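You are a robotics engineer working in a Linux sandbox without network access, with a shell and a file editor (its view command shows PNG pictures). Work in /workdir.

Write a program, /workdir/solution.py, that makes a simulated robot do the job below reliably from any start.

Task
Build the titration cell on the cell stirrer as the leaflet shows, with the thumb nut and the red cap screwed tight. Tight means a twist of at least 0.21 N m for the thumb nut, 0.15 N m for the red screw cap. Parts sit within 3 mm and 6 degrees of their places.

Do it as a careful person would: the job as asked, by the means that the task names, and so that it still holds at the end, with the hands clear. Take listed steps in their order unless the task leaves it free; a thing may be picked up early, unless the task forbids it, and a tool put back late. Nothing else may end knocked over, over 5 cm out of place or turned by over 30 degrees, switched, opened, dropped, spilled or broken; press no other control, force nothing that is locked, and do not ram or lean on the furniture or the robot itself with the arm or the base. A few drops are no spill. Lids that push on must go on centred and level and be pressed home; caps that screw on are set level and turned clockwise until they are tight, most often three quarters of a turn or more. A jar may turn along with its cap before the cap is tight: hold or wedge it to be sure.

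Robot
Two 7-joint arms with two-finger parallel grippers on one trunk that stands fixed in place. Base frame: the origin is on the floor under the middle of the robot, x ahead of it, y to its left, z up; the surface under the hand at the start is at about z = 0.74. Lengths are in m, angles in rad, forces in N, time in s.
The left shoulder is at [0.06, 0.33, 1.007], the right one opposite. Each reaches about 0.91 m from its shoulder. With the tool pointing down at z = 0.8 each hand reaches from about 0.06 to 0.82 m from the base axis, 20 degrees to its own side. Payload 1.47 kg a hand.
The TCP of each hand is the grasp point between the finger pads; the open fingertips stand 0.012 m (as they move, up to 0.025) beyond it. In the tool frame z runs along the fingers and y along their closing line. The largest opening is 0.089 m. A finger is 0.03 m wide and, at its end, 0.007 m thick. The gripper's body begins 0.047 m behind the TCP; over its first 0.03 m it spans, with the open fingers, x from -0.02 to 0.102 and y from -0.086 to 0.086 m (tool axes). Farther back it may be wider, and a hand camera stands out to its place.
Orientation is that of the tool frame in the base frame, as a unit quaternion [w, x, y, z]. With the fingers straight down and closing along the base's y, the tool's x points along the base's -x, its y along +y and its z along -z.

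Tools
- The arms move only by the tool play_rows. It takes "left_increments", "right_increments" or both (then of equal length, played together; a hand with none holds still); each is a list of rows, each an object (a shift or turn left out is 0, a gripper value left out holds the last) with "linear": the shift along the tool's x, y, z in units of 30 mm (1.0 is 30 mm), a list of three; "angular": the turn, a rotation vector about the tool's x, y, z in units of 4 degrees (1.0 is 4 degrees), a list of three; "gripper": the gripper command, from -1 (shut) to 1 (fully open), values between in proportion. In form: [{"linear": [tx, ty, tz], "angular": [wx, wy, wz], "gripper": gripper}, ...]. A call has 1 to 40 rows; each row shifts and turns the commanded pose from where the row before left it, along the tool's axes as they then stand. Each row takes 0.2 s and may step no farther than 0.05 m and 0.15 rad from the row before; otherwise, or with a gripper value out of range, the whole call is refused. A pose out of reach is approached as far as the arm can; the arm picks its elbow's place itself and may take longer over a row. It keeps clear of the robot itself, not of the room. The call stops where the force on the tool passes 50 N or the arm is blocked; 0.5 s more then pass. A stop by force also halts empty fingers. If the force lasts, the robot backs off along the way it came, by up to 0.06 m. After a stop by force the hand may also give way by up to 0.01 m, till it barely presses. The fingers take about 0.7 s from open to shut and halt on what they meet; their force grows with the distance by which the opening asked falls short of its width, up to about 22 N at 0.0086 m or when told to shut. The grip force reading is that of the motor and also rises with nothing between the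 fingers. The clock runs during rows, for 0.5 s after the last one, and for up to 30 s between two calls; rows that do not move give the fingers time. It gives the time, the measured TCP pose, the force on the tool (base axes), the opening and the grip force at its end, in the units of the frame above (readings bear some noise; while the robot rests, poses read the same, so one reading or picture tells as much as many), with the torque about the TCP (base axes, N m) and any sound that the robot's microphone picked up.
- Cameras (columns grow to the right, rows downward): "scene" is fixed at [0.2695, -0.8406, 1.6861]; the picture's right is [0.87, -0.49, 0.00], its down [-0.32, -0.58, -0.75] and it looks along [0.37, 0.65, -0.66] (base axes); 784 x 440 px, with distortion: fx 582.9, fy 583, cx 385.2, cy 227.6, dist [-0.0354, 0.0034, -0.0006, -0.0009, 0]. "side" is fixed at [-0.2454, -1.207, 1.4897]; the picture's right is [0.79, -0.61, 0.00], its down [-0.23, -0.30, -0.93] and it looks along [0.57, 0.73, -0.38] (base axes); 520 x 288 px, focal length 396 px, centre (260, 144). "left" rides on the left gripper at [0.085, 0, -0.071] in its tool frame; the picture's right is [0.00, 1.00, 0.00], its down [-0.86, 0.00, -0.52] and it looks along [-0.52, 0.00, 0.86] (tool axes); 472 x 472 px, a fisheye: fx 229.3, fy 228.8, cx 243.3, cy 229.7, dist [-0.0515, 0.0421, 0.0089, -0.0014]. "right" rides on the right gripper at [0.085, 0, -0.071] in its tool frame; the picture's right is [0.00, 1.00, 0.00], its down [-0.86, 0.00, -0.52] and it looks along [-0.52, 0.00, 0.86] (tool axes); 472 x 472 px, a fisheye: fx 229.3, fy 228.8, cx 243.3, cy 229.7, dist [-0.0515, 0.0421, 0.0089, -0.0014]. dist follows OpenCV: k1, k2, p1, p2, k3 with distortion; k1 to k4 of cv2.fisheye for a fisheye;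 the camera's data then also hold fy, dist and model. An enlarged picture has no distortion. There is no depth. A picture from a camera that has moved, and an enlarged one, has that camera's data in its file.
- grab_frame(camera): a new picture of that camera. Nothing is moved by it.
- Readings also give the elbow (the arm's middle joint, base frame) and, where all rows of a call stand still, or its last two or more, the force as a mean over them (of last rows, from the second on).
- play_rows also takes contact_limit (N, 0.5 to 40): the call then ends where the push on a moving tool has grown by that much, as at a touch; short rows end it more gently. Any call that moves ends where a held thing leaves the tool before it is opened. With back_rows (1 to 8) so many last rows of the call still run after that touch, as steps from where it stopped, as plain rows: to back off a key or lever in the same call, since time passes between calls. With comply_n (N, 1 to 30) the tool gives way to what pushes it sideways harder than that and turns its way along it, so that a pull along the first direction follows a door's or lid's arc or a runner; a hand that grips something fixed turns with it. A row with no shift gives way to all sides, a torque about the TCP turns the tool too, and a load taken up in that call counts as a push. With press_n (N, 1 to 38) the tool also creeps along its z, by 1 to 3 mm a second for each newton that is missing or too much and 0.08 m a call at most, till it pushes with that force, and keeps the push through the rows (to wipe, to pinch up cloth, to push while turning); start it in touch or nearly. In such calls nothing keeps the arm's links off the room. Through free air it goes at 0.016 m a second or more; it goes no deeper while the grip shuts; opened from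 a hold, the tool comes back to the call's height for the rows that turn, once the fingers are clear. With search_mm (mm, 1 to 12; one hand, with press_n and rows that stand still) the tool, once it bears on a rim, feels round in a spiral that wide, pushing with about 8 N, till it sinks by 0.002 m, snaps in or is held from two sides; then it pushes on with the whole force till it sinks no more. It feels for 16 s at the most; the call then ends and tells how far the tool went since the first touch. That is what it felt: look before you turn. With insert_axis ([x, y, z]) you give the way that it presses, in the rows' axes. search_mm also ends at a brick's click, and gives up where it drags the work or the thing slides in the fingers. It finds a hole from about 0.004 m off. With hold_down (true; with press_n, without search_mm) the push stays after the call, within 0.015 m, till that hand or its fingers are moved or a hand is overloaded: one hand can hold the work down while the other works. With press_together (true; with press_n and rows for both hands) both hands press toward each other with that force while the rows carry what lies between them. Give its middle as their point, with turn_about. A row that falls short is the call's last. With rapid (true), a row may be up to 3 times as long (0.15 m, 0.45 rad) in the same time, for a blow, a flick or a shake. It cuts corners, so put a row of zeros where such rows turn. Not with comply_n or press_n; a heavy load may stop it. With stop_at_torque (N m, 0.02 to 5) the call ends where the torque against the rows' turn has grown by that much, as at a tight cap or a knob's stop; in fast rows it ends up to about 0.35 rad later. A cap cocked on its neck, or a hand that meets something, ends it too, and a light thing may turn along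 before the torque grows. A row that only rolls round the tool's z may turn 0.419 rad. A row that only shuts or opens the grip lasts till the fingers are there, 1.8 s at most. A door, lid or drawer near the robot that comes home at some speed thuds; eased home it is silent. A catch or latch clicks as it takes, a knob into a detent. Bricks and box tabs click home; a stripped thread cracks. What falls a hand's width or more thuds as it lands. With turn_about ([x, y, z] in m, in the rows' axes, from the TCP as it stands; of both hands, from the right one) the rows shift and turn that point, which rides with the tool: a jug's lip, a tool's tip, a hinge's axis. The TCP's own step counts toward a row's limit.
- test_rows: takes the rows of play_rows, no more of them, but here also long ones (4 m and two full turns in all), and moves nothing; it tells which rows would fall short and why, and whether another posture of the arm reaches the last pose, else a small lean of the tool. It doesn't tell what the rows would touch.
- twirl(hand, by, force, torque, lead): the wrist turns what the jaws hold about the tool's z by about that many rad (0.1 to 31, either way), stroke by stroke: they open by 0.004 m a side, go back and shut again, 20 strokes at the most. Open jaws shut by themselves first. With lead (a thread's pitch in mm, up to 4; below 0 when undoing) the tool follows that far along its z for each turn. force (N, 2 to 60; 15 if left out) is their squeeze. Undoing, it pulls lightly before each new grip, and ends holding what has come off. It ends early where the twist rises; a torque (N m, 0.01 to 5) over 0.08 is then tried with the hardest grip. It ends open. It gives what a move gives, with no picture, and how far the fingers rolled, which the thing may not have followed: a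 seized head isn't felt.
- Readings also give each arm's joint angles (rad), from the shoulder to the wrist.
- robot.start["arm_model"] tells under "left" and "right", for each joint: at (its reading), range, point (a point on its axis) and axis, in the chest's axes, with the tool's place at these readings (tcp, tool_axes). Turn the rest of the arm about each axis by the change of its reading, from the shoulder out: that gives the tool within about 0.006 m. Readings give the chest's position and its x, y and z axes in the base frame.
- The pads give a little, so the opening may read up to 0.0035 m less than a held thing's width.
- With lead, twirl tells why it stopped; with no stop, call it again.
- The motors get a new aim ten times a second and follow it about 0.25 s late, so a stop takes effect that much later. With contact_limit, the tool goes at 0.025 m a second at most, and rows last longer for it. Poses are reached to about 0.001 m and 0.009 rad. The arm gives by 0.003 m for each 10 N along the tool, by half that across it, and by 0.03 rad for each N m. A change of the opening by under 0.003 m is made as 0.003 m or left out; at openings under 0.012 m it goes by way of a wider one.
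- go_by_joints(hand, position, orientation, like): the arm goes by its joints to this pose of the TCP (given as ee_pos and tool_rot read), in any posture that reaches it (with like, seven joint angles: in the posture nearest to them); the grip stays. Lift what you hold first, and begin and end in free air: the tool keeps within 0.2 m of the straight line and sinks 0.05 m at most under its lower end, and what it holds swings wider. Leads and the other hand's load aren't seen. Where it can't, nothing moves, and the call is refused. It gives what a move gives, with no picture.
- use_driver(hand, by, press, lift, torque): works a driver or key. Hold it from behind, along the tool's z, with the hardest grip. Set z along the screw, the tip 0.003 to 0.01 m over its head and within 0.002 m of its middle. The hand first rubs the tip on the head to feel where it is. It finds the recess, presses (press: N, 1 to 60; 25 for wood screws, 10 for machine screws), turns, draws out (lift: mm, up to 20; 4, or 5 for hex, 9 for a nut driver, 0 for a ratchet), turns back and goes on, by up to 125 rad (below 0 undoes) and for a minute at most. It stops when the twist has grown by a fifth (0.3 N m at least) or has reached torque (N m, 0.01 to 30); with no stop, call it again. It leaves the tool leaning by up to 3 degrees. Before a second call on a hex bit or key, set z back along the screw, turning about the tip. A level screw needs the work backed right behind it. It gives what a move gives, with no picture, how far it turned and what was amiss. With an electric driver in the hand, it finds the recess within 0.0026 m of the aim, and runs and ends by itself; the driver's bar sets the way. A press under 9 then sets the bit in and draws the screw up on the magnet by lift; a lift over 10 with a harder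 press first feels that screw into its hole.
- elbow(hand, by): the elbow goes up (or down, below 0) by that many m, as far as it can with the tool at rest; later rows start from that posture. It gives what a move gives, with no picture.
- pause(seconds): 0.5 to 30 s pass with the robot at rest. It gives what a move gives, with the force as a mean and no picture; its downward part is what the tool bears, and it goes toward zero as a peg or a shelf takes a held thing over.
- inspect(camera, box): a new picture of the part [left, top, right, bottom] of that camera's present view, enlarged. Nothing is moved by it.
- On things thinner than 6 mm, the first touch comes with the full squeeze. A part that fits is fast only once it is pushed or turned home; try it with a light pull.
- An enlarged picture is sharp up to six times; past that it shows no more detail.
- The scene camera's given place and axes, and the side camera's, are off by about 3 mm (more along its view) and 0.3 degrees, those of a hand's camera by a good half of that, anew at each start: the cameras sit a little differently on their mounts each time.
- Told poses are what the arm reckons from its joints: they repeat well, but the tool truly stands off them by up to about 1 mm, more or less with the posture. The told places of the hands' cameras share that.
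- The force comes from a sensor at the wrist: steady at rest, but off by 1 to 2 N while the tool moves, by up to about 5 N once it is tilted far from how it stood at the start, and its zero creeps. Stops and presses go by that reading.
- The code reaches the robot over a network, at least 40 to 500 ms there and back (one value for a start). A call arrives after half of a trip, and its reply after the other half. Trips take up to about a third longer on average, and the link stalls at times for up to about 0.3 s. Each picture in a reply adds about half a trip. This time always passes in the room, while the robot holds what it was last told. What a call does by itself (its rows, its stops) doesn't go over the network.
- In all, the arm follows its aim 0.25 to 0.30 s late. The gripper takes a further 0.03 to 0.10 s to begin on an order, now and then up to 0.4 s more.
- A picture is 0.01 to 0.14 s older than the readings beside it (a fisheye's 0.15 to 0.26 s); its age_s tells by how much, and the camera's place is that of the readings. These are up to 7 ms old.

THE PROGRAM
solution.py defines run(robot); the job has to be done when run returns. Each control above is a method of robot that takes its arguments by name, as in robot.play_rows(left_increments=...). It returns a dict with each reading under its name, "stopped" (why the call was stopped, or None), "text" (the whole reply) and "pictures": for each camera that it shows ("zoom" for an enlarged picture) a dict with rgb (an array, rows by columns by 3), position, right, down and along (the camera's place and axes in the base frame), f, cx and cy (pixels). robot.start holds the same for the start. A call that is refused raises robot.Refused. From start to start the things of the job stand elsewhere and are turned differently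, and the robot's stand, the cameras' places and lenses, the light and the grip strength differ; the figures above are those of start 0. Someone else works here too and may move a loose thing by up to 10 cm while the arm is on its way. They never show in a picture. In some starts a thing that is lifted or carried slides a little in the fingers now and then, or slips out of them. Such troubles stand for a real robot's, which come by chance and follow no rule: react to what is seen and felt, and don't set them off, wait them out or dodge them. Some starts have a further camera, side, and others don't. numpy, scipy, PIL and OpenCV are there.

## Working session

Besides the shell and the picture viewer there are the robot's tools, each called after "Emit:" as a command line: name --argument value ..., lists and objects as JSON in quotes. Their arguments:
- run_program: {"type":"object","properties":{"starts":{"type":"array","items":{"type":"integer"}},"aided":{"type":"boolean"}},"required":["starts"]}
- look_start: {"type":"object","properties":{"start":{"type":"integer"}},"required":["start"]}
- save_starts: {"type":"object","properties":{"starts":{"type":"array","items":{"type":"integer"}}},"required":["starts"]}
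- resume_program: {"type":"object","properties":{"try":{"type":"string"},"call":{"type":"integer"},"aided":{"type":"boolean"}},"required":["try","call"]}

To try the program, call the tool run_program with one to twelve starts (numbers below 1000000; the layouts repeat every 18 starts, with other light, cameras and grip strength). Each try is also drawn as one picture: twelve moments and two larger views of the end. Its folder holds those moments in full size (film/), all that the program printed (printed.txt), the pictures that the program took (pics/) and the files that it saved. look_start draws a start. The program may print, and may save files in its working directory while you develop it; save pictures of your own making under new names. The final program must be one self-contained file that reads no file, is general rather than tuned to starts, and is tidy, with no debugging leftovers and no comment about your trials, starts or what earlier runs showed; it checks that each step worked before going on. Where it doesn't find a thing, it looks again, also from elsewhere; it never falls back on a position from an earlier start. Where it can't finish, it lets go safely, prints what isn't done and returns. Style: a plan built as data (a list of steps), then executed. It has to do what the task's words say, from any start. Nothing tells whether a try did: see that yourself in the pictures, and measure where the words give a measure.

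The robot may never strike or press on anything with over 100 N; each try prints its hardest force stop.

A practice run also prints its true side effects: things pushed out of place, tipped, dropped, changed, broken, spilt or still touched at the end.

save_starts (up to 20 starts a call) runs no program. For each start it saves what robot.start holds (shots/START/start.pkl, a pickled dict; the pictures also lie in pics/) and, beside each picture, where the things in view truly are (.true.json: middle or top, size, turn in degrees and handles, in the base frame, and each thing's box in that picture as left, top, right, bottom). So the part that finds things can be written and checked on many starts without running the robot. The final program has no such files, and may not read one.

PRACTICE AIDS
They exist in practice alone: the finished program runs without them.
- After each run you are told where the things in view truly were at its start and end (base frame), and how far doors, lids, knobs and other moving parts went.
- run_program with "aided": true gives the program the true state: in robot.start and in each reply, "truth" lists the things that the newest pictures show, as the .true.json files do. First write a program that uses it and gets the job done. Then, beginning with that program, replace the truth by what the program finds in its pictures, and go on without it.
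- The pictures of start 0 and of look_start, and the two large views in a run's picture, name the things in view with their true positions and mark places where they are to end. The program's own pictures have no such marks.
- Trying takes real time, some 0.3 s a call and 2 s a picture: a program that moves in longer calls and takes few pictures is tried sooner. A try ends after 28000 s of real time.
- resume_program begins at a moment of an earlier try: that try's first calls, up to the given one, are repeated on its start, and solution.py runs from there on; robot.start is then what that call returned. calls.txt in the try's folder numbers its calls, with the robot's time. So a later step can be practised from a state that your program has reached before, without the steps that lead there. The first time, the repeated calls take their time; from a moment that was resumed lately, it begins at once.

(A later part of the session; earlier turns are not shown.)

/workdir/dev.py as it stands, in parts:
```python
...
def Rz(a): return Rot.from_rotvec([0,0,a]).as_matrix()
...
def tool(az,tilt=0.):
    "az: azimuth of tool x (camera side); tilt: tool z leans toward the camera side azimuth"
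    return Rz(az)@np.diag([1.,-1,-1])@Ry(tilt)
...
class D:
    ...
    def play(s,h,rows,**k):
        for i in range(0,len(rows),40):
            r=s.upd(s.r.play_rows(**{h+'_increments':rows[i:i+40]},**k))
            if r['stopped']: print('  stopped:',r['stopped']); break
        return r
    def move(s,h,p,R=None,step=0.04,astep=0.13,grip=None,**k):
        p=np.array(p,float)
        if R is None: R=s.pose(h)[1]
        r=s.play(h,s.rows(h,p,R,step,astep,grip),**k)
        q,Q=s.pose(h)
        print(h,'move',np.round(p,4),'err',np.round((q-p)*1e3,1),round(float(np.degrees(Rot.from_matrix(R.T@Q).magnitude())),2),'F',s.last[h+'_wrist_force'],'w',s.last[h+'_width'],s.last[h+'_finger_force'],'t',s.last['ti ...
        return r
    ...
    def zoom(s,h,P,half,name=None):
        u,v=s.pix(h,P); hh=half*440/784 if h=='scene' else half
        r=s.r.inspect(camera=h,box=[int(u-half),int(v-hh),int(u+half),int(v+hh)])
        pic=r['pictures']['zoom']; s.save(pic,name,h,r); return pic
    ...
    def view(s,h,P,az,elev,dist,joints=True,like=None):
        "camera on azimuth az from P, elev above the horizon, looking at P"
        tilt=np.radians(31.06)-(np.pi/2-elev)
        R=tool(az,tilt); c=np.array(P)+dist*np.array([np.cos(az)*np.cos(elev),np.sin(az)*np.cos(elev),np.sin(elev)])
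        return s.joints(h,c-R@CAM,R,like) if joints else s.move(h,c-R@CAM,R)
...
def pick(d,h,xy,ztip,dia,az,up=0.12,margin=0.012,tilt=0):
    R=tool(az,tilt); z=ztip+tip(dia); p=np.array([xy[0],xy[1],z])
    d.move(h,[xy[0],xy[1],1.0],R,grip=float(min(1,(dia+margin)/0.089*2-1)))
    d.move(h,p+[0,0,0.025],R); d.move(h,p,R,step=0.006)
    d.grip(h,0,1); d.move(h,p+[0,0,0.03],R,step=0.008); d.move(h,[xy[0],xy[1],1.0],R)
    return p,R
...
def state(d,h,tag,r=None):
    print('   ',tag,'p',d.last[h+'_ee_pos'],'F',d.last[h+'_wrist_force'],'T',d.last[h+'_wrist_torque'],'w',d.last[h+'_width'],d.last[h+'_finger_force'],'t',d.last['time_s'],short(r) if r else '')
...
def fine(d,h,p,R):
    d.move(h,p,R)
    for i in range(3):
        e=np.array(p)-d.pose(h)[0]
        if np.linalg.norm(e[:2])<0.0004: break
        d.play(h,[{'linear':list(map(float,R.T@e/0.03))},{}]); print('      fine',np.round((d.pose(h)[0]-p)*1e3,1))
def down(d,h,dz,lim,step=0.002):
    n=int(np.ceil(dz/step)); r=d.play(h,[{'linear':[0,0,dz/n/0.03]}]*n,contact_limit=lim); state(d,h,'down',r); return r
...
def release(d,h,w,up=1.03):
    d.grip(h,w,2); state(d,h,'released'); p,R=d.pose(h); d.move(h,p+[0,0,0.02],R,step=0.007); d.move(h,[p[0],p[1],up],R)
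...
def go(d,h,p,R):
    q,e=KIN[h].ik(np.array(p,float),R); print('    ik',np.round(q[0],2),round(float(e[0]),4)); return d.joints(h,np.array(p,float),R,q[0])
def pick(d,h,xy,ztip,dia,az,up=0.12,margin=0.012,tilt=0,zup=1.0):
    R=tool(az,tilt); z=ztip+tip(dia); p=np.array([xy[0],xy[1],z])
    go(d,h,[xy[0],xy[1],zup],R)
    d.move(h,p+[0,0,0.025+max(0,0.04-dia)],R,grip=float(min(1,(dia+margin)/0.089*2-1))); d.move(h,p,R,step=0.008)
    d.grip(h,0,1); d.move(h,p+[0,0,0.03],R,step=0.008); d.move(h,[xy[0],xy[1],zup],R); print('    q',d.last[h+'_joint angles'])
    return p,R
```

```bash
cd /workdir; cat dev.py; echo ------; cat e7.py; echo -----; cut -c1-420 runs/010_start4/printed.txt | head -80
```

```text
import numpy as np, pickle, cv2
from scipy.spatial.transform import Rotation as Rot
def quat(q): return Rot.from_quat([q[1],q[2],q[3],q[0]]).as_matrix()
def toq(R):
    q=Rot.from_matrix(R).as_quat(); return [float(q[3]),float(q[0]),float(q[1]),float(q[2])]
def Rz(a): return Rot.from_rotvec([0,0,a]).as_matrix()
def Ry(a): return Rot.from_rotvec([0,a,0]).as_matrix()
def Rx(a): return Rot.from_rotvec([a,0,0]).as_matrix()
def tool(az,tilt=0.):
    "az: azimuth of tool x (camera side); tilt: tool z leans toward the camera side azimuth"
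    return Rz(az)@np.diag([1.,-1,-1])@Ry(tilt)
CAM=np.array([0.085,0,-0.071])
class D:
    def __init__(s,robot):
        s.r=robot; s.last=dict(robot.start); s.n=0; s.log=[]
    def upd(s,r):
        for k,v in r.items():
            if k!='pictures': s.last[k]=v
        return r
    def pose(s,h): return np.array(s.last[h+'_ee_pos']),quat(s.last[h+'_tool_rot'])
    def rows(s,h,p,R,step=0.04,astep=0.13,grip=None,p0=None,R0=None):
        if p0 is None: p0,R0=s.pose(h)
        rv=Rot.from_matrix(R0.T@R).as_rotvec()
        n=max(1,int(np.ceil(max(np.linalg.norm(p-p0)/step,np.linalg.norm(rv)/astep))))
        out=[];Rk=R0
        for i in range(n):
            row={'linear':list(map(float,Rk.T@(p-p0)/n/0.03)),'angular':list(map(float,rv/n/np.radians(4)))}
            if grip is not None: row['gripper']=grip
            out.append(row);Rk=Rk@Rot.from_rotvec(rv/n).as_matrix()
        return out
    def play(s,h,rows,**k):
        for i in range(0,len(rows),40):
            r=s.upd(s.r.play_rows(**{h+'_increments':rows[i:i+40]},**k))
            if r['stopped']: print('  stopped:',r['stopped']); break
        return r
    def move(s,h,p,R=None,step=0.04,astep=0.13,grip=None,**k):
        p=np.array(p,float)
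        if R is None: R=s.pose(h)[1]
        r=s.play(h,s.rows(h,p,R,step,astep,grip),**k)
        q,Q=s.pose(h)
        print(h,'move',np.round(p,4),'err',np.round((q-p)*1e3,1),round(float(np.degrees(Rot.from_matrix(R.T@Q).magnitude())),2),'F',s.last[h+'_wrist_force'],'w',s.last[h+'_width'],s.last[h+'_finger_force'],'t',s.last['time_s'])
        return r
    def joints(s,h,p,R,like=None):
        k={} if like is None else {'like':list(map(float,like))}
        r=s.upd(s.r.go_by_joints(hand=h,position=list(map(float,p)),orientation=toq(R),**k))
        q,Q=s.pose(h)
        print(h,'joints',np.round(p,4),'err',np.round((q-p)*1e3,1),s.last[h+'_joint angles'],r['stopped'],'t',s.last['time_s'])
        return r
    def grip(s,h,w,n=2):
        g=float(np.clip(w/0.089*2-1,-1,1))
        r=s.play(h,[{'gripper':g}]*n); print(h,'grip',w,'->',s.last[h+'_width'],s.last[h+'_finger_force']); return r
    def cam(s,h):
        p,R=s.pose(h); a=np.radians(31.06)
        return p+R@CAM, R@np.array([[0,1,0],[-np.cos(a),0,-np.sin(a)],[-np.sin(a),0,np.cos(a)]]).T
    def pix(s,h,P):
        if h in('scene','side'):
            c=s.r.start['pictures'][h]; v=np.array([c['right'],c['down'],c['along']])@(np.array(P)-c['position'])
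            return np.array([c['cx']+c['f']*v[0]/v[2],c['cy']+c['f']*v[1]/v[2]])
        c,A=s.cam(h); v=A.T@(np.array(P)-c); r=np.hypot(v[0],v[1]); t=np.arctan2(r,v[2])
        td=t*(1-0.0515*t**2+0.0421*t**4+0.0089*t**6-0.0014*t**8)
        return np.array([243.3+229.3*td*v[0]/r,229.7+228.8*td*v[1]/r])
    def zoom(s,h,P,half,name=None):
        u,v=s.pix(h,P); hh=half*440/784 if h=='scene' else half
        r=s.r.inspect(camera=h,box=[int(u-half),int(v-hh),int(u+half),int(v+hh)])
        pic=r['pictures']['zoom']; s.save(pic,name,h,r); return pic
    def frame(s,h,name=None):
        r=s.r.grab_frame(camera=h); pic=r['pictures'][h]; s.save(pic,name,h,r); return pic
    def save(s,pic,name,h,r):
        if name:
            pic=dict(pic); pic['cam']=h; pic['truth']=r.get('truth')
            if h in('left','right'): pic['tcp']=s.pose(h); pic['width']=s.last[h+'_width']
            pickle.dump(pic,open(name+'.pkl','wb'))
    def view(s,h,P,az,elev,dist,joints=True,like=None):
        "camera on azimuth az from P, elev above the horizon, looking at P"
        tilt=np.radians(31.06)-(np.pi/2-elev)
        R=tool(az,tilt); c=np.array(P)+dist*np.array([np.cos(az)*np.cos(elev),np.sin(az)*np.cos(elev),np.sin(elev)])
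        return s.joints(h,c-R@CAM,R,like) if joints else s.move(h,c-R@CAM,R)
def T(robot,name,i=0): return [t for t in robot.start['truth'] if t['name']==name][i]
def tip(w): return 0.025-0.055*(1-np.sqrt(1-((w/2-0.0095)/0.055)**2))
def pick(d,h,xy,ztip,dia,az,up=0.12,margin=0.012,tilt=0):
    R=tool(az,tilt); z=ztip+tip(dia); p=np.array([xy[0],xy[1],z])
    d.move(h,[xy[0],xy[1],1.0],R,grip=float(min(1,(dia+margin)/0.089*2-1)))
    d.move(h,p+[0,0,0.025],R); d.move(h,p,R,step=0.006)
    d.grip(h,0,1); d.move(h,p+[0,0,0.03],R,step=0.008); d.move(h,[xy[0],xy[1],1.0],R)
    return p,R
def put(d,h,p,R,dia,margin=0.012):
    d.move(h,[p[0],p[1],1.0],R); d.move(h,p+[0,0,0.03],R); d.move(h,p+[0,0,0.0005],R,step=0.005,contact_limit=6)
    d.grip(h,min(0.089,dia+margin),2); d.move(h,[p[0],p[1],1.0],R)
def short(r): return ' | '.join(l for l in r['text'].split('\n') if not l.startswith(('left_','right_','chest','time_s','left joints','right joints','stopped in','stops so')))
def state(d,h,tag,r=None):
    print('   ',tag,'p',d.last[h+'_ee_pos'],'F',d.last[h+'_wrist_force'],'T',d.last[h+'_wrist_torque'],'w',d.last[h+'_width'],d.last[h+'_finger_force'],'t',d.last['time_s'],short(r) if r else '')
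def truth(d,name,cam='scene'):
    r=d.r.grab_frame(camera=cam)
    for t in r['truth']:
        if t['name']==name: print('    TRUTH',t)
def fine(d,h,p,R):
    d.move(h,p,R)
    for i in range(3):
        e=np.array(p)-d.pose(h)[0]
        if np.linalg.norm(e[:2])<0.0004: break
        d.play(h,[{'linear':list(map(float,R.T@e/0.03))},{}]); print('      fine',np.round((d.pose(h)[0]-p)*1e3,1))
def down(d,h,dz,lim,step=0.002):
    n=int(np.ceil(dz/step)); r=d.play(h,[{'linear':[0,0,dz/n/0.03]}]*n,contact_limit=lim); state(d,h,'down',r); return r
def press(d,h,f,n=8,**k):
    r=d.play(h,[{}]*n,press_n=f,**k); state(d,h,f'press {f}',r); return r
def release(d,h,w,up=1.03):
    d.grip(h,w,2); state(d,h,'released'); p,R=d.pose(h); d.move(h,p+[0,0,0.02],R,step=0.007); d.move(h,[p[0],p[1],up],R)
def skew_rot(axis,a):
    K=np.array([[0,-axis[2],axis[1]],[axis[2],0,-axis[0]],[-axis[1],axis[0],0]])
    return np.eye(3)+np.sin(a)[:,None,None]*K+(1-np.cos(a))[:,None,None]*(K@K)
class Kin:
    def __init__(s,m,chest=(0,0,1.007)):
        s.q0=np.array(m['at']); s.pt=np.array(m['point'])+chest; s.ax=np.array(m['axis']); s.ax/=np.linalg.norm(s.ax,axis=1)[:,None]
        s.tcp=np.array(m['tcp'])+chest; s.R0=Rot.from_matrix(np.array(m['tool_axes']).T).as_matrix(); s.rng=np.array(m['range'])
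    def fk(s,q):
        q=np.atleast_2d(q); R=np.tile(np.eye(3),(len(q),1,1)); t=np.zeros((len(q),3)); P=[];A=[]
        for j in range(7):
            P.append(R@s.pt[j]+t); A.append(R@s.ax[j]); R=R@skew_rot(s.ax[j],q[:,j]-s.q0[j]); t=P[-1]-R@s.pt[j]
        return R@s.tcp+t,R@s.R0,np.stack(P,1),np.stack(A,1)
    def ik(s,p,R):
        p=np.atleast_2d(p); R=np.reshape(R,(-1,3,3)); w=p-0.247*R[:,:,2]-s.pt[0]
        q=np.tile([0,0.2,0,1.6,0,1.2,0.],(len(p),1)); q[:,0]=np.arctan2(w[:,1],w[:,0])*s.ax[0,2]
        for it in range(25):
            pp,RR,P,A=s.fk(q); e=np.hstack([p-pp,0.25*Rot.from_matrix(R@RR.transpose(0,2,1)).as_rotvec()])
            if it==0:
                x=np.einsum('nji,nj->ni',RR,R[:,:,0]); q[:,6]=np.arctan2(x[:,1],x[:,0])*np.sign(np.sum(A[:,6]*RR[:,:,2],1)); continue
            J=np.concatenate([np.cross(A,pp[:,None]-P),0.25*A],2).transpose(0,2,1); J[:,:,2]=0
            dq=(J.transpose(0,2,1)@np.linalg.solve(J@J.transpose(0,2,1)+1e-4*np.eye(6),e[...,None]))[...,0]
            q+=dq*np.minimum(1,0.4/np.abs(dq).max(1,keepdims=True).clip(1e-9))
        q[:,6]=(q[:,6]+np.pi)%(2*np.pi)-np.pi
        return q,np.linalg.norm(e,axis=1)
import json
MODEL=json.loads('''{"left": {"at": [0.82135, -0.19478, -0.32428, 1.98095, -0.06423, 1.346, -2.6241], "range": [[-3.05433, 3.05433], [-2.02458, 2.05949], [-3.05433, 3.05433], [-0.05236, 3.15905], [-3.05433, 3.05433], [-1.65806, 3.10669], [-3.05433, 3.05433]], "point": [[0.06, 0.33, 0.0], [0.06, 0.33, 0.0], [0.0214, 0.3715, 0.2875], [0.0669, 0.3472, 0.2971], [0.3745, 0.1779, 0.2961], [0.3745, 0.1779, 0.2961], [0.4406, 0.1404, 0.1992]], "axis": [[0.0, 0.0, -1.0], [0.7321, 0.6812, 0.0], [0.1319, -0.1418, -0.9811], [0.4811, 0.8745, -0.0617], [-0.8474, 0.4819, 0.2229], [0.4945, 0.8692, 0.001], [-0.0005, -0.0008, 1.0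]], "slides": [false, false, false, false, false, false, false], "tcp": [0.4407, 0.1405, 0.0494], "tool_axes": [[-1.0, -0.0002, -0.0005], [-0.0002, 1.0, 0.0008], [0.0005, 0.0008, -1.0]]}, "right": {"at": [1.36589, -0.62081, -0.75643, 2.04779, -0.41312, 1.57307, -2.43142], "range": [[-3.05433, 3.05433], [-2.02458, 2.05949], [-3.05433, 3.05433], [-0.05236, 3.15905], [-3.05433, 3.05433], [-1.65806, 3.10669], [-3.05433, 3.05433]], "point": [[0.06, -0.33, 0.0], [0.06, -0.33, 0.0], [0.0253, -0.4969, 0.2383], [0.0669, -0.4738, 0.2605], [0.3467, -0.2741, 0.3324], [0.3467, -0.2741, 0.3324], [0.4045, -0.2247, 0.2355]], "axis": [[0.0, 0.0, 1.0], [-0.9791, 0.2034, 0.0], [-0.1184, -0.5696, 0.8134], [-0.5985, 0.6946, 0.3993], [0.7583, 0.6519, 0.0025], [-0.6519, 0.7583, -0.0023], [0.0017, -0.0016, -1.0]], "slides": [false, false, false, false, false, false, false], "tcp": [0.4047, -0.225, 0.0857], "tool_axes": [[-1.0, 0.0001, -0.0017], [0.0001, 1.0, -0.0016], [0.0017, -0.0016, -1.0]]}}''')
KIN={h:Kin(MODEL[h]) for h in MODEL}
def go(d,h,p,R):
    q,e=KIN[h].ik(np.array(p,float),R); print('    ik',np.round(q[0],2),round(float(e[0]),4)); return d.joints(h,np.array(p,float),R,q[0])
def pick(d,h,xy,ztip,dia,az,up=0.12,margin=0.012,tilt=0,zup=1.0):
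    R=tool(az,tilt); z=ztip+tip(dia); p=np.array([xy[0],xy[1],z])
    go(d,h,[xy[0],xy[1],zup],R)
    d.move(h,p+[0,0,0.025+max(0,0.04-dia)],R,grip=float(min(1,(dia+margin)/0.089*2-1))); d.move(h,p,R,step=0.008)
    d.grip(h,0,1); d.move(h,p+[0,0,0.03],R,step=0.008); d.move(h,[xy[0],xy[1],zup],R); print('    q',d.last[h+'_joint angles'])
    return p,R
------
def run(robot):
    d=D(robot); rad=np.radians
    S=np.array([0.386,-0.149,0]); yaw=rad(114); Q=Rz(yaw)
    def at(x,y,z): p=S+Q@[x,y-0.018,0]; p[2]=z; return p
    h='right'
    for i in range(4):
        r=d.upd(robot.twirl(hand=h,by=12,force=15,torque=0.3,lead=1.5)); state(d,h,'twirl',r); print(r['stopped']); truth(d,'thumb nut',h)
        if r['stopped']: break
    d.grip(h,0,1); r=d.play(h,[{'angular':[0,0,0.15]}]*30,stop_at_torque=0.3); state(d,h,'check',r); truth(d,'thumb nut',h)
    release(d,h,0.04); truth(d,'cell lid',h); truth(d,'cell stirrer',h)
    pick(d,h,[0.565,-0.304],0.776,0.017,rad(80)); R=tool(yaw)
    z=0.916+0.002+tip(0.017); go(d,h,at(0,-0.027,1.03),R); fine(d,h,at(0,-0.027,z+0.01),R); down(d,h,0.016,4,0.001); truth(d,'rubber septum',h); down(d,h,0.014,20,0.0005); truth(d,'rubber septum',h)
    release(d,h,0.027); truth(d,'rubber septum',h)
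    pick(d,h,[0.605,0.025],0.748,0.027,rad(80))
    z=0.924+0.008+tip(0.027); go(d,h,at(0,-0.027,1.03),R); fine(d,h,at(0,-0.027,z+0.003),R); down(d,h,0.03,4,0.002); truth(d,'red screw cap',h)
    for i in range(4):
        r=d.upd(robot.twirl(hand=h,by=12,force=15,torque=0.22,lead=2.5)); state(d,h,'twirl',r); print(r['stopped']); truth(d,'red screw cap',h)
        if r['stopped']: break
    d.grip(h,0,1); r=d.play(h,[{'angular':[0,0,0.15]}]*30,stop_at_torque=0.2); state(d,h,'check',r); truth(d,'red screw cap',h)
    release(d,h,0.04); truth(d,'cell lid',h); truth(d,'cell stirrer',h)
-----
    twirl p [0.34, -0.17, 0.9436] F [-0.1, 0.0, 0.0] T [0.0, 0.0, 0.0] w 0.0416 0.0 t 137.1 fingers rolled: 12.008 | strokes: 5
None
    TRUTH {'name': 'thumb nut', 'centre': [0.34, -0.17, 0.923], 'size': [0.028, 0.027, 0.016], 'yaw': -166.0, 'tilt': 0, 'foot_top_z': [0.915, 0.931]}
    twirl p [0.3405, -0.1703, 0.9419] F [0.0, 0.0, 0.0] T [-0.01, -0.01, 0.0] w 0.0413 0.0 t 186.2 fingers rolled: 12.008 | strokes: 6
None
    TRUTH {'name': 'thumb nut', 'centre': [0.34, -0.17, 0.921], 'size': [0.028, 0.027, 0.016], 'yaw': -137.0, 'tilt': 0, 'foot_top_z': [0.913, 0.929]}
    twirl p [0.3399, -0.1703, 0.9393] F [0.1, -0.2, 0.1] T [0.03, 0.03, 0.01] w 0.0408 0.0 t 235.3 fingers rolled: 12.008 | strokes: 6
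None
    TRUTH {'name': 'thumb nut', 'centre': [0.34, -0.17, 0.919], 'size': [0.028, 0.027, 0.016], 'yaw': -111.0, 'tilt': 0, 'foot_top_z': [0.911, 0.927]}
    twirl p [0.3398, -0.1702, 0.9389] F [0.3, -0.3, 0.1] T [0.05, 0.05, 0.01] w 0.0408 0.1 t 258.7 fingers rolled: 2.339 | strokes: 4 | stopped: the twist at the wrist rose to the torque asked for
the twist at the wrist rose to the torque asked for
    TRUTH {'name': 'thumb nut', 'centre': [0.34, -0.17, 0.918], 'size': [0.028, 0.027, 0.016], 'yaw': 91.0, 'tilt': 0, 'foot_top_z': [0.91, 0.926]}
right grip 0 -> 0.028 27.2
  stopped: stopped in row 4 (right hand): the torque grew by the amount asked; the commanded pose is now the measured one
    check p [0.3399, -0.1701, 0.9389] F [-0.4, 0.0, 0.4] T [-0.05, -0.13, -0.01] w 0.028 27.7 t 261.3 
    TRUTH {'name': 'thumb nut', 'centre': [0.34, -0.17, 0.918], 'size': [0.028, 0.027, 0.016], 'yaw': 91.0, 'tilt': 0, 'foot_top_z': [0.91, 0.926]}
right grip 0.04 -> 0.04 0.0
    released p [0.3399, -0.1701, 0.9389] F [0.3, -0.2, 0.0] T [0.02, 0.05, 0.01] w 0.04 0.0 t 262.5 
right move [ 0.3399 -0.1701  0.9589] err [-0.3 -0.3 -0.4] 0.09 F [0.1, -0.2, -0.2] w 0.04 0.0 t 263.7
right move [ 0.3399 -0.1701  1.03  ] err [ 0.2 -0.9 -0.2] 0.25 F [0.1, -0.4, -0.1] w 0.04 0.0 t 264.7
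    TRUTH {'name': 'cell lid', 'centre': [0.386, -0.149, 0.896], 'size': [0.087, 0.123, 0.041], 'yaw': 114.0, 'tilt': 0, 'foot_top_z': [0.875, 0.916]}
    TRUTH {'name': 'cell stirrer', 'centre': [0.386, -0.149, 0.831], 'size': [0.11, 0.15, 0.181], 'yaw': 115.0, 'tilt': 0, 'foot_top_z': [0.74, 0.921]}
    ik [ 0.05  0.1   0.    1.83  0.    1.22 -1.35] 0.0
right joints [ 0.565 -0.304  1.   ] err [ 0.3 -0.2  0.3] [-0.044, 0.101, 0.098, 1.824, -0.005, 1.216, -1.34] None t 269.3
right move [ 0.565 -0.304  0.849] err [-0.3 -0.8  0.6] 0.18 F [0.1, -0.4, 0.2] w 0.0288 0.0 t 270.7
right move [ 0.565 -0.304  0.801] err [3.3 0.2 7.4] 1.73 F [0.0, 0.1, 11.0] w 0.0291 1.7 t 272.6
right grip 0 -> 0.0 22.8
right move [ 0.565 -0.304  0.831] err [-3.2 -0.4 -7.5] 1.23 F [0.2, 0.0, -0.4] w 0.0 22.4 t 274.8
right move [ 0.565 -0.304  1.   ] err [ 0.8  0.  -0.2] 0.44 F [0.4, -0.2, -0.5] w 0.0 22.2 t 276.3
    q [0.033, 0.108, 0.019, 1.815, -0.002, 1.223, -1.342]
    ik [ 0.5  -0.21  0.    2.08 -0.    1.27 -1.49] 0.0
right joints [ 0.4271 -0.1307  1.03  ] err [ 0.2 -0.5 -0.1] [0.485, -0.209, 0.009, 2.082, 0.002, 1.265, -1.494] None t 278.4
right move [ 0.4271 -0.1307  0.953 ] err [-0.1  0.8  0.5] 0.26 F [0.2, -0.2, -0.1] w 0.0 22.7 t 280.1
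      fine [-0.2 -0.6  0.6]
      fine [ 0.1  1.  -0.7]
      fine [-0.  -0.4  0.3]
  stopped: stopped in row 16 (right hand): the force on the tool changed by as much as was asked; the commanded pose now lies on the row's line, as far along as the tool got
    down p [0.4276, -0.131, 0.9405] F [0.2, -0.2, 0.6] T [0.01, 0.06, 0.0] w 0.0 22.1 t 287.0 
    TRUTH {'name': 'rubber septum', 'centre': [0.565, -0.304, 0.774], 'size': [0.017, 0.017, 0.015], 'yaw': -99.0, 'tilt': 0, 'foot_top_z': [0.767, 0.782]}
  stopped: stopped in row 23 (right hand): the force on the tool changed by as much as was asked; the commanded pose now lies on the row's line, as far along as the tool got
    down p [0.4276, -0.131, 0.9405] F [-0.2, -0.6, 1.0] T [0.04, 0.05, 0.01] w 0.0 22.3 t 292.2 
    TRUTH {'name': 'rubber septum', 'centre': [0.565, -0.304, 0.774], 'size': [0.017, 0.017, 0.015], 'yaw': -99.0, 'tilt': 0, 'foot_top_z': [0.767, 0.782]}
right grip 0.027 -> 0.0269 0.1
    released p [0.4274, -0.1312, 0.9401] F [0.3, -0.3, 0.0] T [0.05, 0.05, 0.0] w 0.0269 0.1 t 293.5 
right move [ 0.4274 -0.1312  0.9601] err [-0.1  0.2 -0.3] 0.0 F [0.2, -0.3, -0.2] w 0.0269 0.0 t 294.6
right move [ 0.4274 -0.1312  1.03  ] err [-0.1 -0.2 -0.6] 0.0 F [0.2, -0.1, -0.1] w 0.0269 0.0 t 296.4
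    TRUTH {'name': 'rubber septum', 'centre': [0.565, -0.304, 0.774], 'size': [0.017, 0.017, 0.015], 'yaw': -99.0, 'tilt': 0, 'foot_top_z': [0.767, 0.782]}
    ik [ 0.58  0.69  0.    0.97  0.    1.48 -0.82] 0.0
right joints [0.605 0.025 1.   ] err [ 0.   0.3 -0.4] [0.564, 0.693, 0.026, 0.963, -0.017, 1.489, -0.808] None t 298.5
right move [0.605  0.025  0.8109] err [0.9 0.3 0.4] 0.43 F [0.2, -0.3, -0.1] w 0.0387 0.0 t 300.9
right move [0.605  0.025  0.7729] err [-0.3 -0.3  0.8] 0.21 F [0.2, -0.2, 0.3] w 0.0387 0.1 t 302.4
right grip 0 -> 0.0264 27.7
right move [0.605  0.025  0.8029] err [ 0.   0.  -0.5] 0.21 F [0.4, -0.2, -0.3] w 0.0264 28.2 t 305.0
right move [0.605 0.025 1.   ] err [ 1.2 -0.6 -1.3] 0.41 F [0.5, -0.3, 0.0] w 0.0264 27.6 t 307.3
    q [0.559, 0.696, 0.028, 0.962, -0.012, 1.489, -0.817]
    ik [ 0.5  -0.21  0.    2.08 -0.    1.27 -1.49] 0.0
right joints [ 0.4271 -0.1307  1.03  ] err [-0.5 -0.6 -1.3] [0.431, -0.206, 0.059, 2.082, 0.014, 1.265, -1.504] None t 309.3
right move [ 0.4271 -0.1307  0.9599] err [1.2 0.6 1. ] 0.12 F [0.2, -0.3, 0.0] w 0.0264 28.1 t 311.0
      fine [-0.3 -0.2  0.2]
  stopped: stopped in row 9 (right hand): the force on the tool changed by as much as was asked; the commanded pose now lies on the row's line, as far along as the tool got
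    down p [0.4261, -0.1307, 0.9466] F [0.0, -0.6, 0.6] T [0.02, 0.06, 0.0] w 0.0264 28.3 t 314.3 
    TRUTH {'name': 'red screw cap', 'centre': [0.426, -0.131, 0.924], 'size': [0.027, 0.027, 0.022], 'yaw': -72.0, 'tilt': 0, 'foot_top_z': [0.913, 0.935]}
    twirl p [0.4261, -0.1311, 0.9408] F [0.2, -0.2, -0.1] T [0.01, 0.03, 0.0] w 0.0403 0.1 t 354.1 fingers rolled: 12.008 | strokes: 5
None
    TRUTH {'name': 'red screw cap', 'centre': [0.426, -0.131, 0.918], 'size': [0.027, 0.027, 0.022], 'yaw': -40.0, 'tilt': 0, 'foot_top_z': [0.907, 0.929]}
    twirl p [0.4265, -0.1314, 0.9395] F [0.3, 0.0, -0.1] T [-0.01, 0.03, 0.0] w 0.04 0.1 t 379.7 fingers rolled: 3.578 | strokes: 4 | stopped: the twist at the wrist rose to the torque asked for
the twist at the wrist rose to the torque asked for
    TRUTH {'name': 'red screw cap', 'centre': [0.426, -0.131, 0.916], 'size': [0.027, 0.027, 0.022], 'yaw': 109.0, 'tilt': 0, 'foot_top_z': [0.906, 0.927]}
right grip 0 -> 0.0269 27.9
  stopped: stopped in row 4 (right hand): the torque grew by the amount asked; the commanded pose is now the measured one
    check p [0.4264, -0.1314, 0.9395] F [0.2, -0.1, -0.1] T [0.01, 0.03, 0.02] w 0.0269 27.9 t 382.3 
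    TRUTH {'name': 'red screw cap', 'centre': [0.426, -0.131, 0.916], 'size': [0.027, 0.027, 0.022], 'yaw': 108.0, 'tilt': 0, 'foot_top_z': [0.906, 0.927]}
right grip 0.04 -> 0.04 0.0
    released p [0.4264, -0.1314, 0.9395] F [0.3, 0.0, -0.2] T [0.0, 0.05, 0.0] w 0.04 0.0 t 383.5 
right move [ 0.4264 -0.1314  0.9595] err [-0.2  0.   0.3] 0.0 F [0.3, -0.1, 0.0] w 0.04 0.1 t 384.7
right move [ 0.4264 -0.1314  1.03  ] err [0.1 0.6 0. ] 0.0 F [0.4, -0.2, -0.4] w 0.04 0.0 t 385.6
    TRUTH {'name': 'cell lid', 'centre': [0.386, -0.149, 0.896], 'size': [0.087, 0.123, 0.041], 'yaw': 114.0, 'tilt': 0, 'foot_top_z': [0.875, 0.916]}
    TRUTH {'name': 'cell stirrer', 'centre': [0.386, -0.149, 0.831], 'size': [0.11, 0.15, 0.181], 'yaw': 115.0, 'tilt': 0, 'foot_top_z': [0.74, 0.921]}
```

```bash
cd /workdir
cut -c1-110 runs/010_start4/calls.txt | sed -n '55,85p'; python3 - <<'E'
import json
for t in json.load(open('/workdir/shots/4/pics/000_scene.true.json')) if False else []: print(t)
import glob; print(glob.glob('/workdir/shots/4/*')+glob.glob('/workdir/shots/4/pics/*'))
E
cat summ.py; cat ortho.py | head -40
```

```text
55 86.7 s play_rows
56 87.7 s play_rows
57 89.4 s play_rows
58 97.3 s play_rows
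59 137.1 s twirl
60 137.2 s grab_frame
61 186.2 s twirl
62 186.3 s grab_frame
63 235.3 s twirl
64 235.3 s grab_frame
65 258.7 s twirl
66 258.7 s grab_frame
67 259.9 s play_rows
68 261.3 s play_rows
69 261.3 s grab_frame
70 262.5 s play_rows
71 263.7 s play_rows
72 264.7 s play_rows
73 264.7 s grab_frame
74 264.8 s grab_frame
75 269.3 s go_by_joints
76 270.7 s play_rows
77 272.6 s play_rows
78 273.6 s play_rows
79 274.8 s play_rows
80 276.3 s play_rows
81 278.4 s go_by_joints
82 280.1 s play_rows
83 281.2 s play_rows
84 282.2 s play_rows
85 283.2 s play_rows
['/workdir/shots/4/start.pkl', '/workdir/shots/4/pics', '/workdir/shots/4/pics/000_scene.png', '/workdir/shots/4/pics/000_left.json', '/workdir/shots/4/pics/000_left.png', '/workdir/shots/4/pics/000_side.true.json', '/workdir/shots/4/pics/000_scene.json', '/workdir/shots/4/pics/000_scene.true.json', '/workdir/shots/4/pics/000_right.true.json', '/workdir/shots/4/pics/000_right.png', '/workdir/shots/4/pics/000_left.true.json', '/workdir/shots/4/pics/000_side.json', '/workdir/shots/4/pics/000_right.json', '/workdir/shots/4/pics/000_side.png']
import pickle, json, numpy as np
for s in [1,19,3,21,13,31,15,33]:
    d=pickle.load(open(f'shots/{s}/start.pkl','rb'))
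    th={}
    for c in ['scene','left','right','side']:
        try: t=json.load(open(f'shots/{s}/pics/000_{c}.true.json'))['things']
        except: continue
        for x in t: th[(x['name'],tuple(x['centre']))]=x
    print('start',s,list(d['pictures']),d['left_ee_pos'],d['right_ee_pos'],d['chest position'], 'scene',d['pictures']['scene']['position'], d['pictures']['scene']['rgb'].shape,d['pictures']['left']['rgb'].shape)
    print('   '+'; '.join(f"{k[0][:14]} {x['centre'][0]:.3f},{x['centre'][1]:.3f},{x['foot_top_z'][0]:.3f} {x['yaw']:.0f}" for k,x in th.items()))
import numpy as np, pickle, cv2
def proj(pic,P):
    A=np.array([pic['right'],pic['down'],pic['along']]); v=(P-np.array(pic['position']))@A.T
    x=v[...,0]/v[...,2]; y=v[...,1]/v[...,2]
    if pic.get('model')=='fisheye':
        r=np.hypot(v[...,0],v[...,1])+1e-12; t=np.arctan2(r,v[...,2]); k=pic['dist']
        td=t*(1+k[0]*t**2+k[1]*t**4+k[2]*t**6+k[3]*t**8); x=td*v[...,0]/r; y=td*v[...,1]/r
    elif pic.get('model')=='radial':
        k=pic['dist']; r2=x*x+y*y; s=1+k[0]*r2+k[1]*r2*r2
        x,y=x*s+2*k[2]*x*y+k[3]*(r2+2*x*x), y*s+k[2]*(r2+2*y*y)+2*k[3]*x*y
    return np.stack([pic['cx']+pic['f']*x,pic['cy']+pic.get('fy',pic['f'])*y],-1)
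def ortho(pic,O,ex,ey,xr,yr,ppm,grid=5,gain=1.,gamma=1.):
    xs=np.arange(xr[0],xr[1],1/ppm); ys=np.arange(yr[1],yr[0],-1/ppm)
    P=O+xs[None,:,None]*1e-3*ex+ys[:,None,None]*1e-3*ey
    uv=proj(pic,P).astype(np.float32)
    im=cv2.remap(pic['rgb'],uv[...,0],uv[...,1],cv2.INTER_CUBIC)
    im=np.clip(255*(im/255.*gain)**gamma,0,255).astype(np.uint8)
    if grid:
        ov=im.copy()
        for x in range(int(np.ceil(xr[0]/grid))*grid,int(xr[1])+1,grid):
            u=int(round((x-xr[0])*ppm)); cv2.line(ov,(u,0),(u,im.shape[0]),(0,255,255),1)
        for y in range(int(np.ceil(yr[0]/grid))*grid,int(yr[1])+1,grid):
            v=int(round((yr[1]-y)*ppm)); cv2.line(ov,(0,v),(im.shape[1],v),(0,255,255),1)
        im=cv2.addWeighted(im,0.8,ov,0.2,0)
        for x in range(int(np.ceil(xr[0]/grid/2))*grid*2,int(xr[1])+1,grid*2):
            cv2.putText(im,str(x),(int((x-xr[0])*ppm)-6,10),0,0.35,(255,255,0),1)
        for y in range(int(np.ceil(yr[0]/grid/2))*grid*2,int(yr[1])+1,grid*2):
            cv2.putText(im,str(y),(0,int((yr[1]-y)*ppm)+4),0,0.35,(255,255,0),1)
    return im
def L(run,n): return pickle.load(open(f'{run}/{n}.pkl','rb'))
def hcat(ims):
    h=max(i.shape[0] for i in ims); return np.hstack([np.pad(i,((0,h-i.shape[0]),(0,4),(0,0))) for i in ims])
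def vcat(ims):
    w=max(i.shape[1] for i in ims); return np.vstack([np.pad(i,((0,4),(0,w-i.shape[1]),(0,0))) for i in ims])
def sv(im,n='a'): cv2.imwrite(f'/workdir/v/{n}.png',im[...,::-1])
```

```bash
cd /workdir; cat > lay.py <<'E'
import json, numpy as np, os
def things(s):
    th={}
    for c in ['scene','left','right','side']:
        try: t=json.load(open(f'/workdir/shots/{s}/pics/000_{c}.true.json'))['things']
        except Exception: continue
        for x in t: th[(x['name'],tuple(x['centre']))]=x
    return list(th.values())
def layout(s):
    th={}
    for k in (s%18,s%18+18):
        for x in things(k): th[(x['name'],tuple(x['centre']))]=x
    return list(th.values())
if __name__=='__main__':
    for x in layout(4): print(x['name'],x['centre'],x['size'],x['yaw'],x['foot_top_z'])
    SH={'L':np.array([.06,.33]),'R':np.array([.06,-.33])}
    for s in range(18):
        out=[]
        for x in layout(s):
            n=x['name']
            if n.split()[0] in('teal','brass') or x['centre'][1]<-0.44: continue
            c=np.array(x['centre'][:2]); out.append(f"{n[:9]} {np.linalg.norm(c-SH['R']):.2f}/{np.linalg.norm(c-SH['L']):.2f}")
        print(s,'; '.join(sorted(out)))
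E
python3 lay.py | cut -c1-420
```

```text
cell stirrer [0.386, -0.149, 0.831] [0.11, 0.15, 0.181] 114.0 [0.74, 0.921]
glass cell body [0.383, 0.099, 0.79] [0.076, 0.074, 0.1] 38.0 [0.74, 0.84]
stirring disc [0.608, 0.143, 0.745] [0.02, 0.02, 0.011] 132.0 [0.74, 0.751]
cell lid [0.469, 0.301, 0.76] [0.087, 0.123, 0.041] -99.0 [0.74, 0.781]
rubber septum [0.565, -0.304, 0.774] [0.017, 0.017, 0.015] -99.0 [0.767, 0.782]
wide joint sleeve [0.582, -0.185, 0.772] [0.027, 0.026, 0.021] -99.0 [0.762, 0.783]
narrow joint sleeve [0.576, -0.225, 0.772] [0.019, 0.018, 0.021] -99.0 [0.762, 0.783]
narrow joint sleeve [0.571, -0.265, 0.772] [0.019, 0.018, 0.021] -99.0 [0.762, 0.783]
generator electrode [0.678, -0.075, 0.785] [0.024, 0.024, 0.09] 149.0 [0.74, 0.83]
orange drying tube [0.628, -0.233, 0.793] [0.022, 0.022, 0.062] -99.0 [0.762, 0.824]
black indicator electrode [0.622, -0.272, 0.796] [0.015, 0.015, 0.104] -99.0 [0.744, 0.848]
gas inlet tube [0.616, -0.312, 0.794] [0.015, 0.015, 0.1] -99.0 [0.744, 0.844]
thumb nut [0.407, -0.036, 0.748] [0.028, 0.027, 0.016] 164.0 [0.74, 0.756]
red screw cap [0.605, 0.025, 0.751] [0.027, 0.027, 0.022] -106.0 [0.74, 0.761]
electrode holder [0.599, -0.249, 0.757] [0.164, 0.092, 0.034] -99.0 [0.74, 0.774]
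turntable knob [0.5, -0.495, 0.748] [0.032, 0.03, 0.016] 90.0 [0.74, 0.756]
0 black ind 0.71/0.92; cell lid 0.82/0.56; cell stir 0.67/0.67; gas inlet 0.72/0.95; generator 0.75/0.77; glass cel 0.89/0.73; narrow jo 0.65/0.85; narrow jo 0.66/0.89; orange dr 0.70/0.88; red screw 0.58/0.59; rubber se 0.67/0.92; stirring  0.54/0.76; thumb nut 0.62/0.54; wide join 0.64/0.82
1 black ind 0.59/0.82; cell lid 0.72/0.57; cell stir 0.68/0.69; electrode 0.58/0.79; gas inlet 0.58/0.84; generator 0.45/0.69; glass cel 0.64/0.43; narrow jo 0.54/0.78; narrow jo 0.56/0.76; orange dr 0.61/0.81; red screw 0.55/0.61; rubber se 0.53/0.80; stirring  0.88/0.63; thumb nut 0.86/0.68; wide join 0.58/0.74
2 black ind 0.63/0.84; cell lid 0.80/0.62; cell stir 0.64/0.62; electrode 0.60/0.81; gas inlet 0.63/0.87; generator 0.65/0.76; glass cel 0.59/0.44; narrow jo 0.57/0.78; narrow jo 0.57/0.81; orange dr 0.62/0.81; red screw 0.40/0.53; rubber se 0.58/0.85; stirring  0.50/0.65; thumb nut 0.51/0.71; wide join 0.57/0.74
3 black ind 0.68/0.88; cell lid 0.81/0.50; cell stir 0.72/0.74; gas inlet 0.69/0.92; generator 0.54/0.59; glass cel 0.75/0.59; narrow jo 0.63/0.82; narrow jo 0.63/0.86; orange dr 0.68/0.85; red screw 0.66/0.59; rubber se 0.64/0.89; stirring  0.52/0.63; thumb nut 0.88/0.72; wide join 0.62/0.79
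4 black ind 0.56/0.82; cell lid 0.75/0.41; cell stir 0.37/0.58; electrode 0.55/0.79; gas inlet 0.56/0.85; generator 0.67/0.74; glass cel 0.54/0.40; narrow jo 0.52/0.78; narrow jo 0.53/0.76; orange dr 0.58/0.80; red screw 0.65/0.62; rubber se 0.51/0.81; stirring  0.72/0.58; thumb nut 0.45/0.50; wide join 0.54/0.73
5 black ind 0.65/0.89; cell lid 0.88/0.67; cell stir 0.65/0.73; electrode 0.63/0.86; gas inlet 0.64/0.91; generator 0.73/0.58; glass cel 0.64/0.59; narrow jo 0.60/0.85; narrow jo 0.61/0.82; orange dr 0.66/0.86; red screw 0.42/0.54; rubber se 0.59/0.87; stirring  0.45/0.66; thumb nut 0.69/0.52; wide join 0.62/0.80
6 black ind 0.61/0.87; cell lid 0.82/0.51; cell stir 0.66/0.73; electrode 0.59/0.83; gas inlet 0.61/0.89; generator 0.41/0.73; glass cel 0.75/0.68; narrow jo 0.56/0.83; narrow jo 0.57/0.80; orange dr 0.62/0.84; red screw 0.44/0.69; rubber se 0.56/0.85; stirring  0.65/0.53; thumb nut 0.69/0.47; wide join 0.59/0.78
7 black ind 0.67/0.90; cell lid 0.90/0.70; cell stir 0.61/0.68; gas inlet 0.66/0.91; generator 0.54/0.77; glass cel 0.55/0.43; narrow jo 0.63/0.85; narrow jo 0.65/0.83; orange dr 0.70/0.89; red screw 0.49/0.58; rubber se 0.61/0.86; stirring  0.75/0.61; thumb nut 0.74/0.69; wide join 0.68/0.82
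8 black ind 0.62/0.85; cell lid 0.92/0.62; cell stir 0.71/0.66; cell stir 0.71/0.66; gas inlet 0.61/0.87; generator 0.45/0.70; glass cel 0.54/0.50; narrow jo 0.57/0.81; narrow jo 0.57/0.81; narrow jo 0.58/0.78; orange dr 0.63/0.83; orange dr 0.63/0.83; red screw 0.50/0.83; rubber se 0.56/0.83; stirring  0.76/0.56; thumb nut 0.67/0.46; thumb nut 0.67/0.46; wide join 0.60/0.76
9 black ind 0.52/0.78; cell lid 0.93/0.71; cell stir 0.67/0.58; electrode 0.50/0.75; gas inlet 0.51/0.81; generator 0.50/0.85; glass cel 0.49/0.43; narrow jo 0.47/0.74; narrow jo 0.48/0.71; orange dr 0.53/0.75; red screw 0.59/0.88; rubber se 0.46/0.77; stirring  0.66/0.73; thumb nut 0.76/0.49; wide join 0.50/0.69
10 black ind 0.64/0.88; black ind 0.64/0.88; cell lid 0.88/0.72; cell stir 0.71/0.37; gas inlet 0.64/0.91; generator 0.60/0.51; glass cel 0.66/0.59; narrow jo 0.58/0.81; narrow jo 0.58/0.81; narrow jo 0.58/0.85; orange dr 0.64/0.85; red screw 0.51/0.74; rubber se 0.59/0.88; stirring  0.56/0.64; thumb nut 0.63/0.72; thumb nut 0.63/0.73; wide join 0.59/0.78
11 black ind 0.56/0.83; cell lid 0.79/0.49; cell stir 0.64/0.67; electrode 0.53/0.80; gas inlet 0.55/0.86; generator 0.66/0.90; glass cel 0.67/0.54; narrow jo 0.51/0.77; narrow jo 0.51/0.80; orange dr 0.56/0.80; orange dr 0.56/0.80; red screw 0.37/0.71; rubber se 0.50/0.83; stirring  0.54/0.52; thumb nut 0.77/0.68; wide join 0.52/0.74; wide join 0.52/0.74
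12 black ind 0.59/0.88; cell lid 0.72/0.54; cell stir 0.63/0.70; electrode 0.57/0.85; gas inlet 0.59/0.91; generator 0.68/0.62; glass cel 0.56/0.44; narrow jo 0.54/0.81; narrow jo 0.54/0.84; orange dr 0.59/0.85; red screw 0.40/0.73; rubber se 0.54/0.87; stirring  0.46/0.61; thumb nut 0.54/0.55; wide join 0.55/0.79
13 black ind 0.55/0.81; cell leaf 0.80/0.86; cell lid 0.92/0.73; cell stir 0.55/0.56; electrode 0.53/0.77; gas inlet 0.54/0.83; generator 0.56/0.67; glass cel 0.83/0.50; narrow jo 0.50/0.77; narrow jo 0.52/0.74; orange dr 0.57/0.78; red screw 0.71/0.56; rubber se 0.49/0.79; stirring  0.60/0.46; thumb nut 0.80/0.58; wide join 0.53/0.72
14 black ind 0.55/0.78; cell lid 0.94/0.66; cell stir 0.66/0.56; electrode 0.54/0.75; gas inlet 0.53/0.80; generator 0.42/0.63; glass cel 0.83/0.69; narrow jo 0.50/0.74; narrow jo 0.52/0.72; orange dr 0.57/0.76; red screw 0.60/0.90; rubber se 0.49/0.76; stirring  0.73/0.76; thumb nut 0.81/0.79; wide join 0.55/0.70
15 black ind 0.65/0.84; cell lid 0.95/0.69; cell stir 0.83/0.70; gas inlet 0.65/0.87; generator 0.68/0.67; glass cel 0.68/0.55; narrow jo 0.59/0.77; narrow jo 0.60/0.81; orange dr 0.64/0.80; red screw 0.66/0.71; rubber se 0.60/0.84; stirring  0.60/0.59; thumb nut 0.79/0.76; wide join 0.59/0.74
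16 black ind 0.61/0.81; cell lid 0.91/0.72; cell stir 0.49/0.57; electrode 0.60/0.78; gas inlet 0.58/0.82; generator 0.71/0.76; glass cel 0.72/0.69; narrow jo 0.57/0.76; narrow jo 0.59/0.75; orange dr 0.63/0.80; red screw 0.64/0.55; rubber se 0.54/0.78; stirring  0.75/0.45; thumb nut 0.64/0.45; wide join 0.62/0.74
17 black ind 0.56/0.84; cell lid 0.73/0.60; cell stir 0.63/0.73; electrode 0.54/0.80; gas inlet 0.56/0.87; generator 0.52/0.64; glass cel 0.49/0.52; narrow jo 0.51/0.80; narrow jo 0.52/0.77; orange dr 0.57/0.81; red screw 0.44/0.71; red screw 0.44/0.71; rubber se 0.51/0.83; stirring  0.83/0.48; stirring  0.83/0.48; thumb nut 0.53/0.39; wide join 0.52/0.74
```

```bash
cd /workdir; cat > e8.py <<'E'
def tr(d,name,h='right'):
    r=d.r.grab_frame(camera=h)
    for t in r['truth']:
        if t['name']==name and t['foot_top_z'][0]>0.8: print('    TRUTH',name,t['centre'],t['foot_top_z'],t['tilt'])
def slow(d,h,dz,lim,n=4):
    for i in range(n):
        r=d.play(h,[{'linear':[0,0,dz/n/3/0.03]}]*3+[{},{}],contact_limit=lim); state(d,h,'slow')
        if r['stopped']: break
def run(robot):
    d=D(robot); rad=np.radians
    S=np.array([0.386,-0.149,0]); yaw=rad(114.4); Q=Rz(yaw)
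    def at(x,y,z): p=S+Q@[x,y-0.018,0]; p[2]=z; return p
    h='right'
    def job(name,xy,ztip,dia,hole,zfoot0,zentry,az,depth,off=0,err=(0,0)):
        print('=====',name)
        pa=rad(-9); xy=np.array(xy)+off*np.array([np.cos(pa),np.sin(pa)])
        p,R=pick(d,h,xy,ztip,dia,pa,margin=0.008,zup=0.95); d.move(h,[xy[0],xy[1],1.08],R); R=tool(az)
        z=p[2]-zfoot0+zentry; P=at(hole[0]+err[0],hole[1]+err[1],z)+off*R[:,0]
        go(d,h,[P[0],P[1],1.08],R); fine(d,h,P+[0,0,0.004],R); tr(d,name)
        d.zoom(h,at(*hole,zentry+0.005),60,name.split()[0]+'%d_pre'%(hole[0]>0))
        print('    z at entry',round(z,4))
        if depth>0.02: down(d,h,depth-0.012,5,0.003)
        slow(d,h,0.02,25,7); tr(d,name)
        d.zoom(h,at(*hole,zentry+0.005),60,name.split()[0]+'%d_in'%(hole[0]>0))
        release(d,h,dia+0.006,1.06); tr(d,name)
    job('rubber septum',[0.565,-0.304],0.776,0.017,(0,-0.027),0.767,0.916,yaw,0.007)
    job('narrow joint sleeve',[0.571,-0.265],0.776,0.019,(0.0255,-0.0023),0.762,0.896,yaw-rad(135),0.012)
    job('narrow joint sleeve',[0.576,-0.225],0.776,0.019,(-0.0255,-0.0023),0.762,0.896,yaw-rad(45),0.012)
    job('wide joint sleeve',[0.582,-0.185],0.776,0.027,(0,0.0205),0.762,0.896,yaw-rad(90),0.012,off=-0.007)
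    job('black indicator electrode',[0.622,-0.272],0.822,0.015,(-0.0255,-0.0023),0.744,0.905,yaw-rad(90),0.064)
    job('gas inlet tube',[0.616,-0.312],0.818,0.015,(0.0255,-0.0023),0.744,0.905,yaw-rad(180),0.064)
    job('generator electrode',[0.678,-0.075],0.815,0.024,(0,0.0205),0.740,0.905,yaw-rad(90),0.064,off=-0.008)
    job('orange drying tube',[0.628,-0.233],0.797,0.022,(0,0.0205),0.762,0.931,yaw-rad(90),0.012)
    for a in (0,-60,60):
        d.view(h,at(0,0,0.92),rad(a),rad(50),0.22); d.zoom(h,at(0,0,0.92),80,'end%d'%a)
E
cat dev.py e8.py > solution.py
```

```text
(no output)
```

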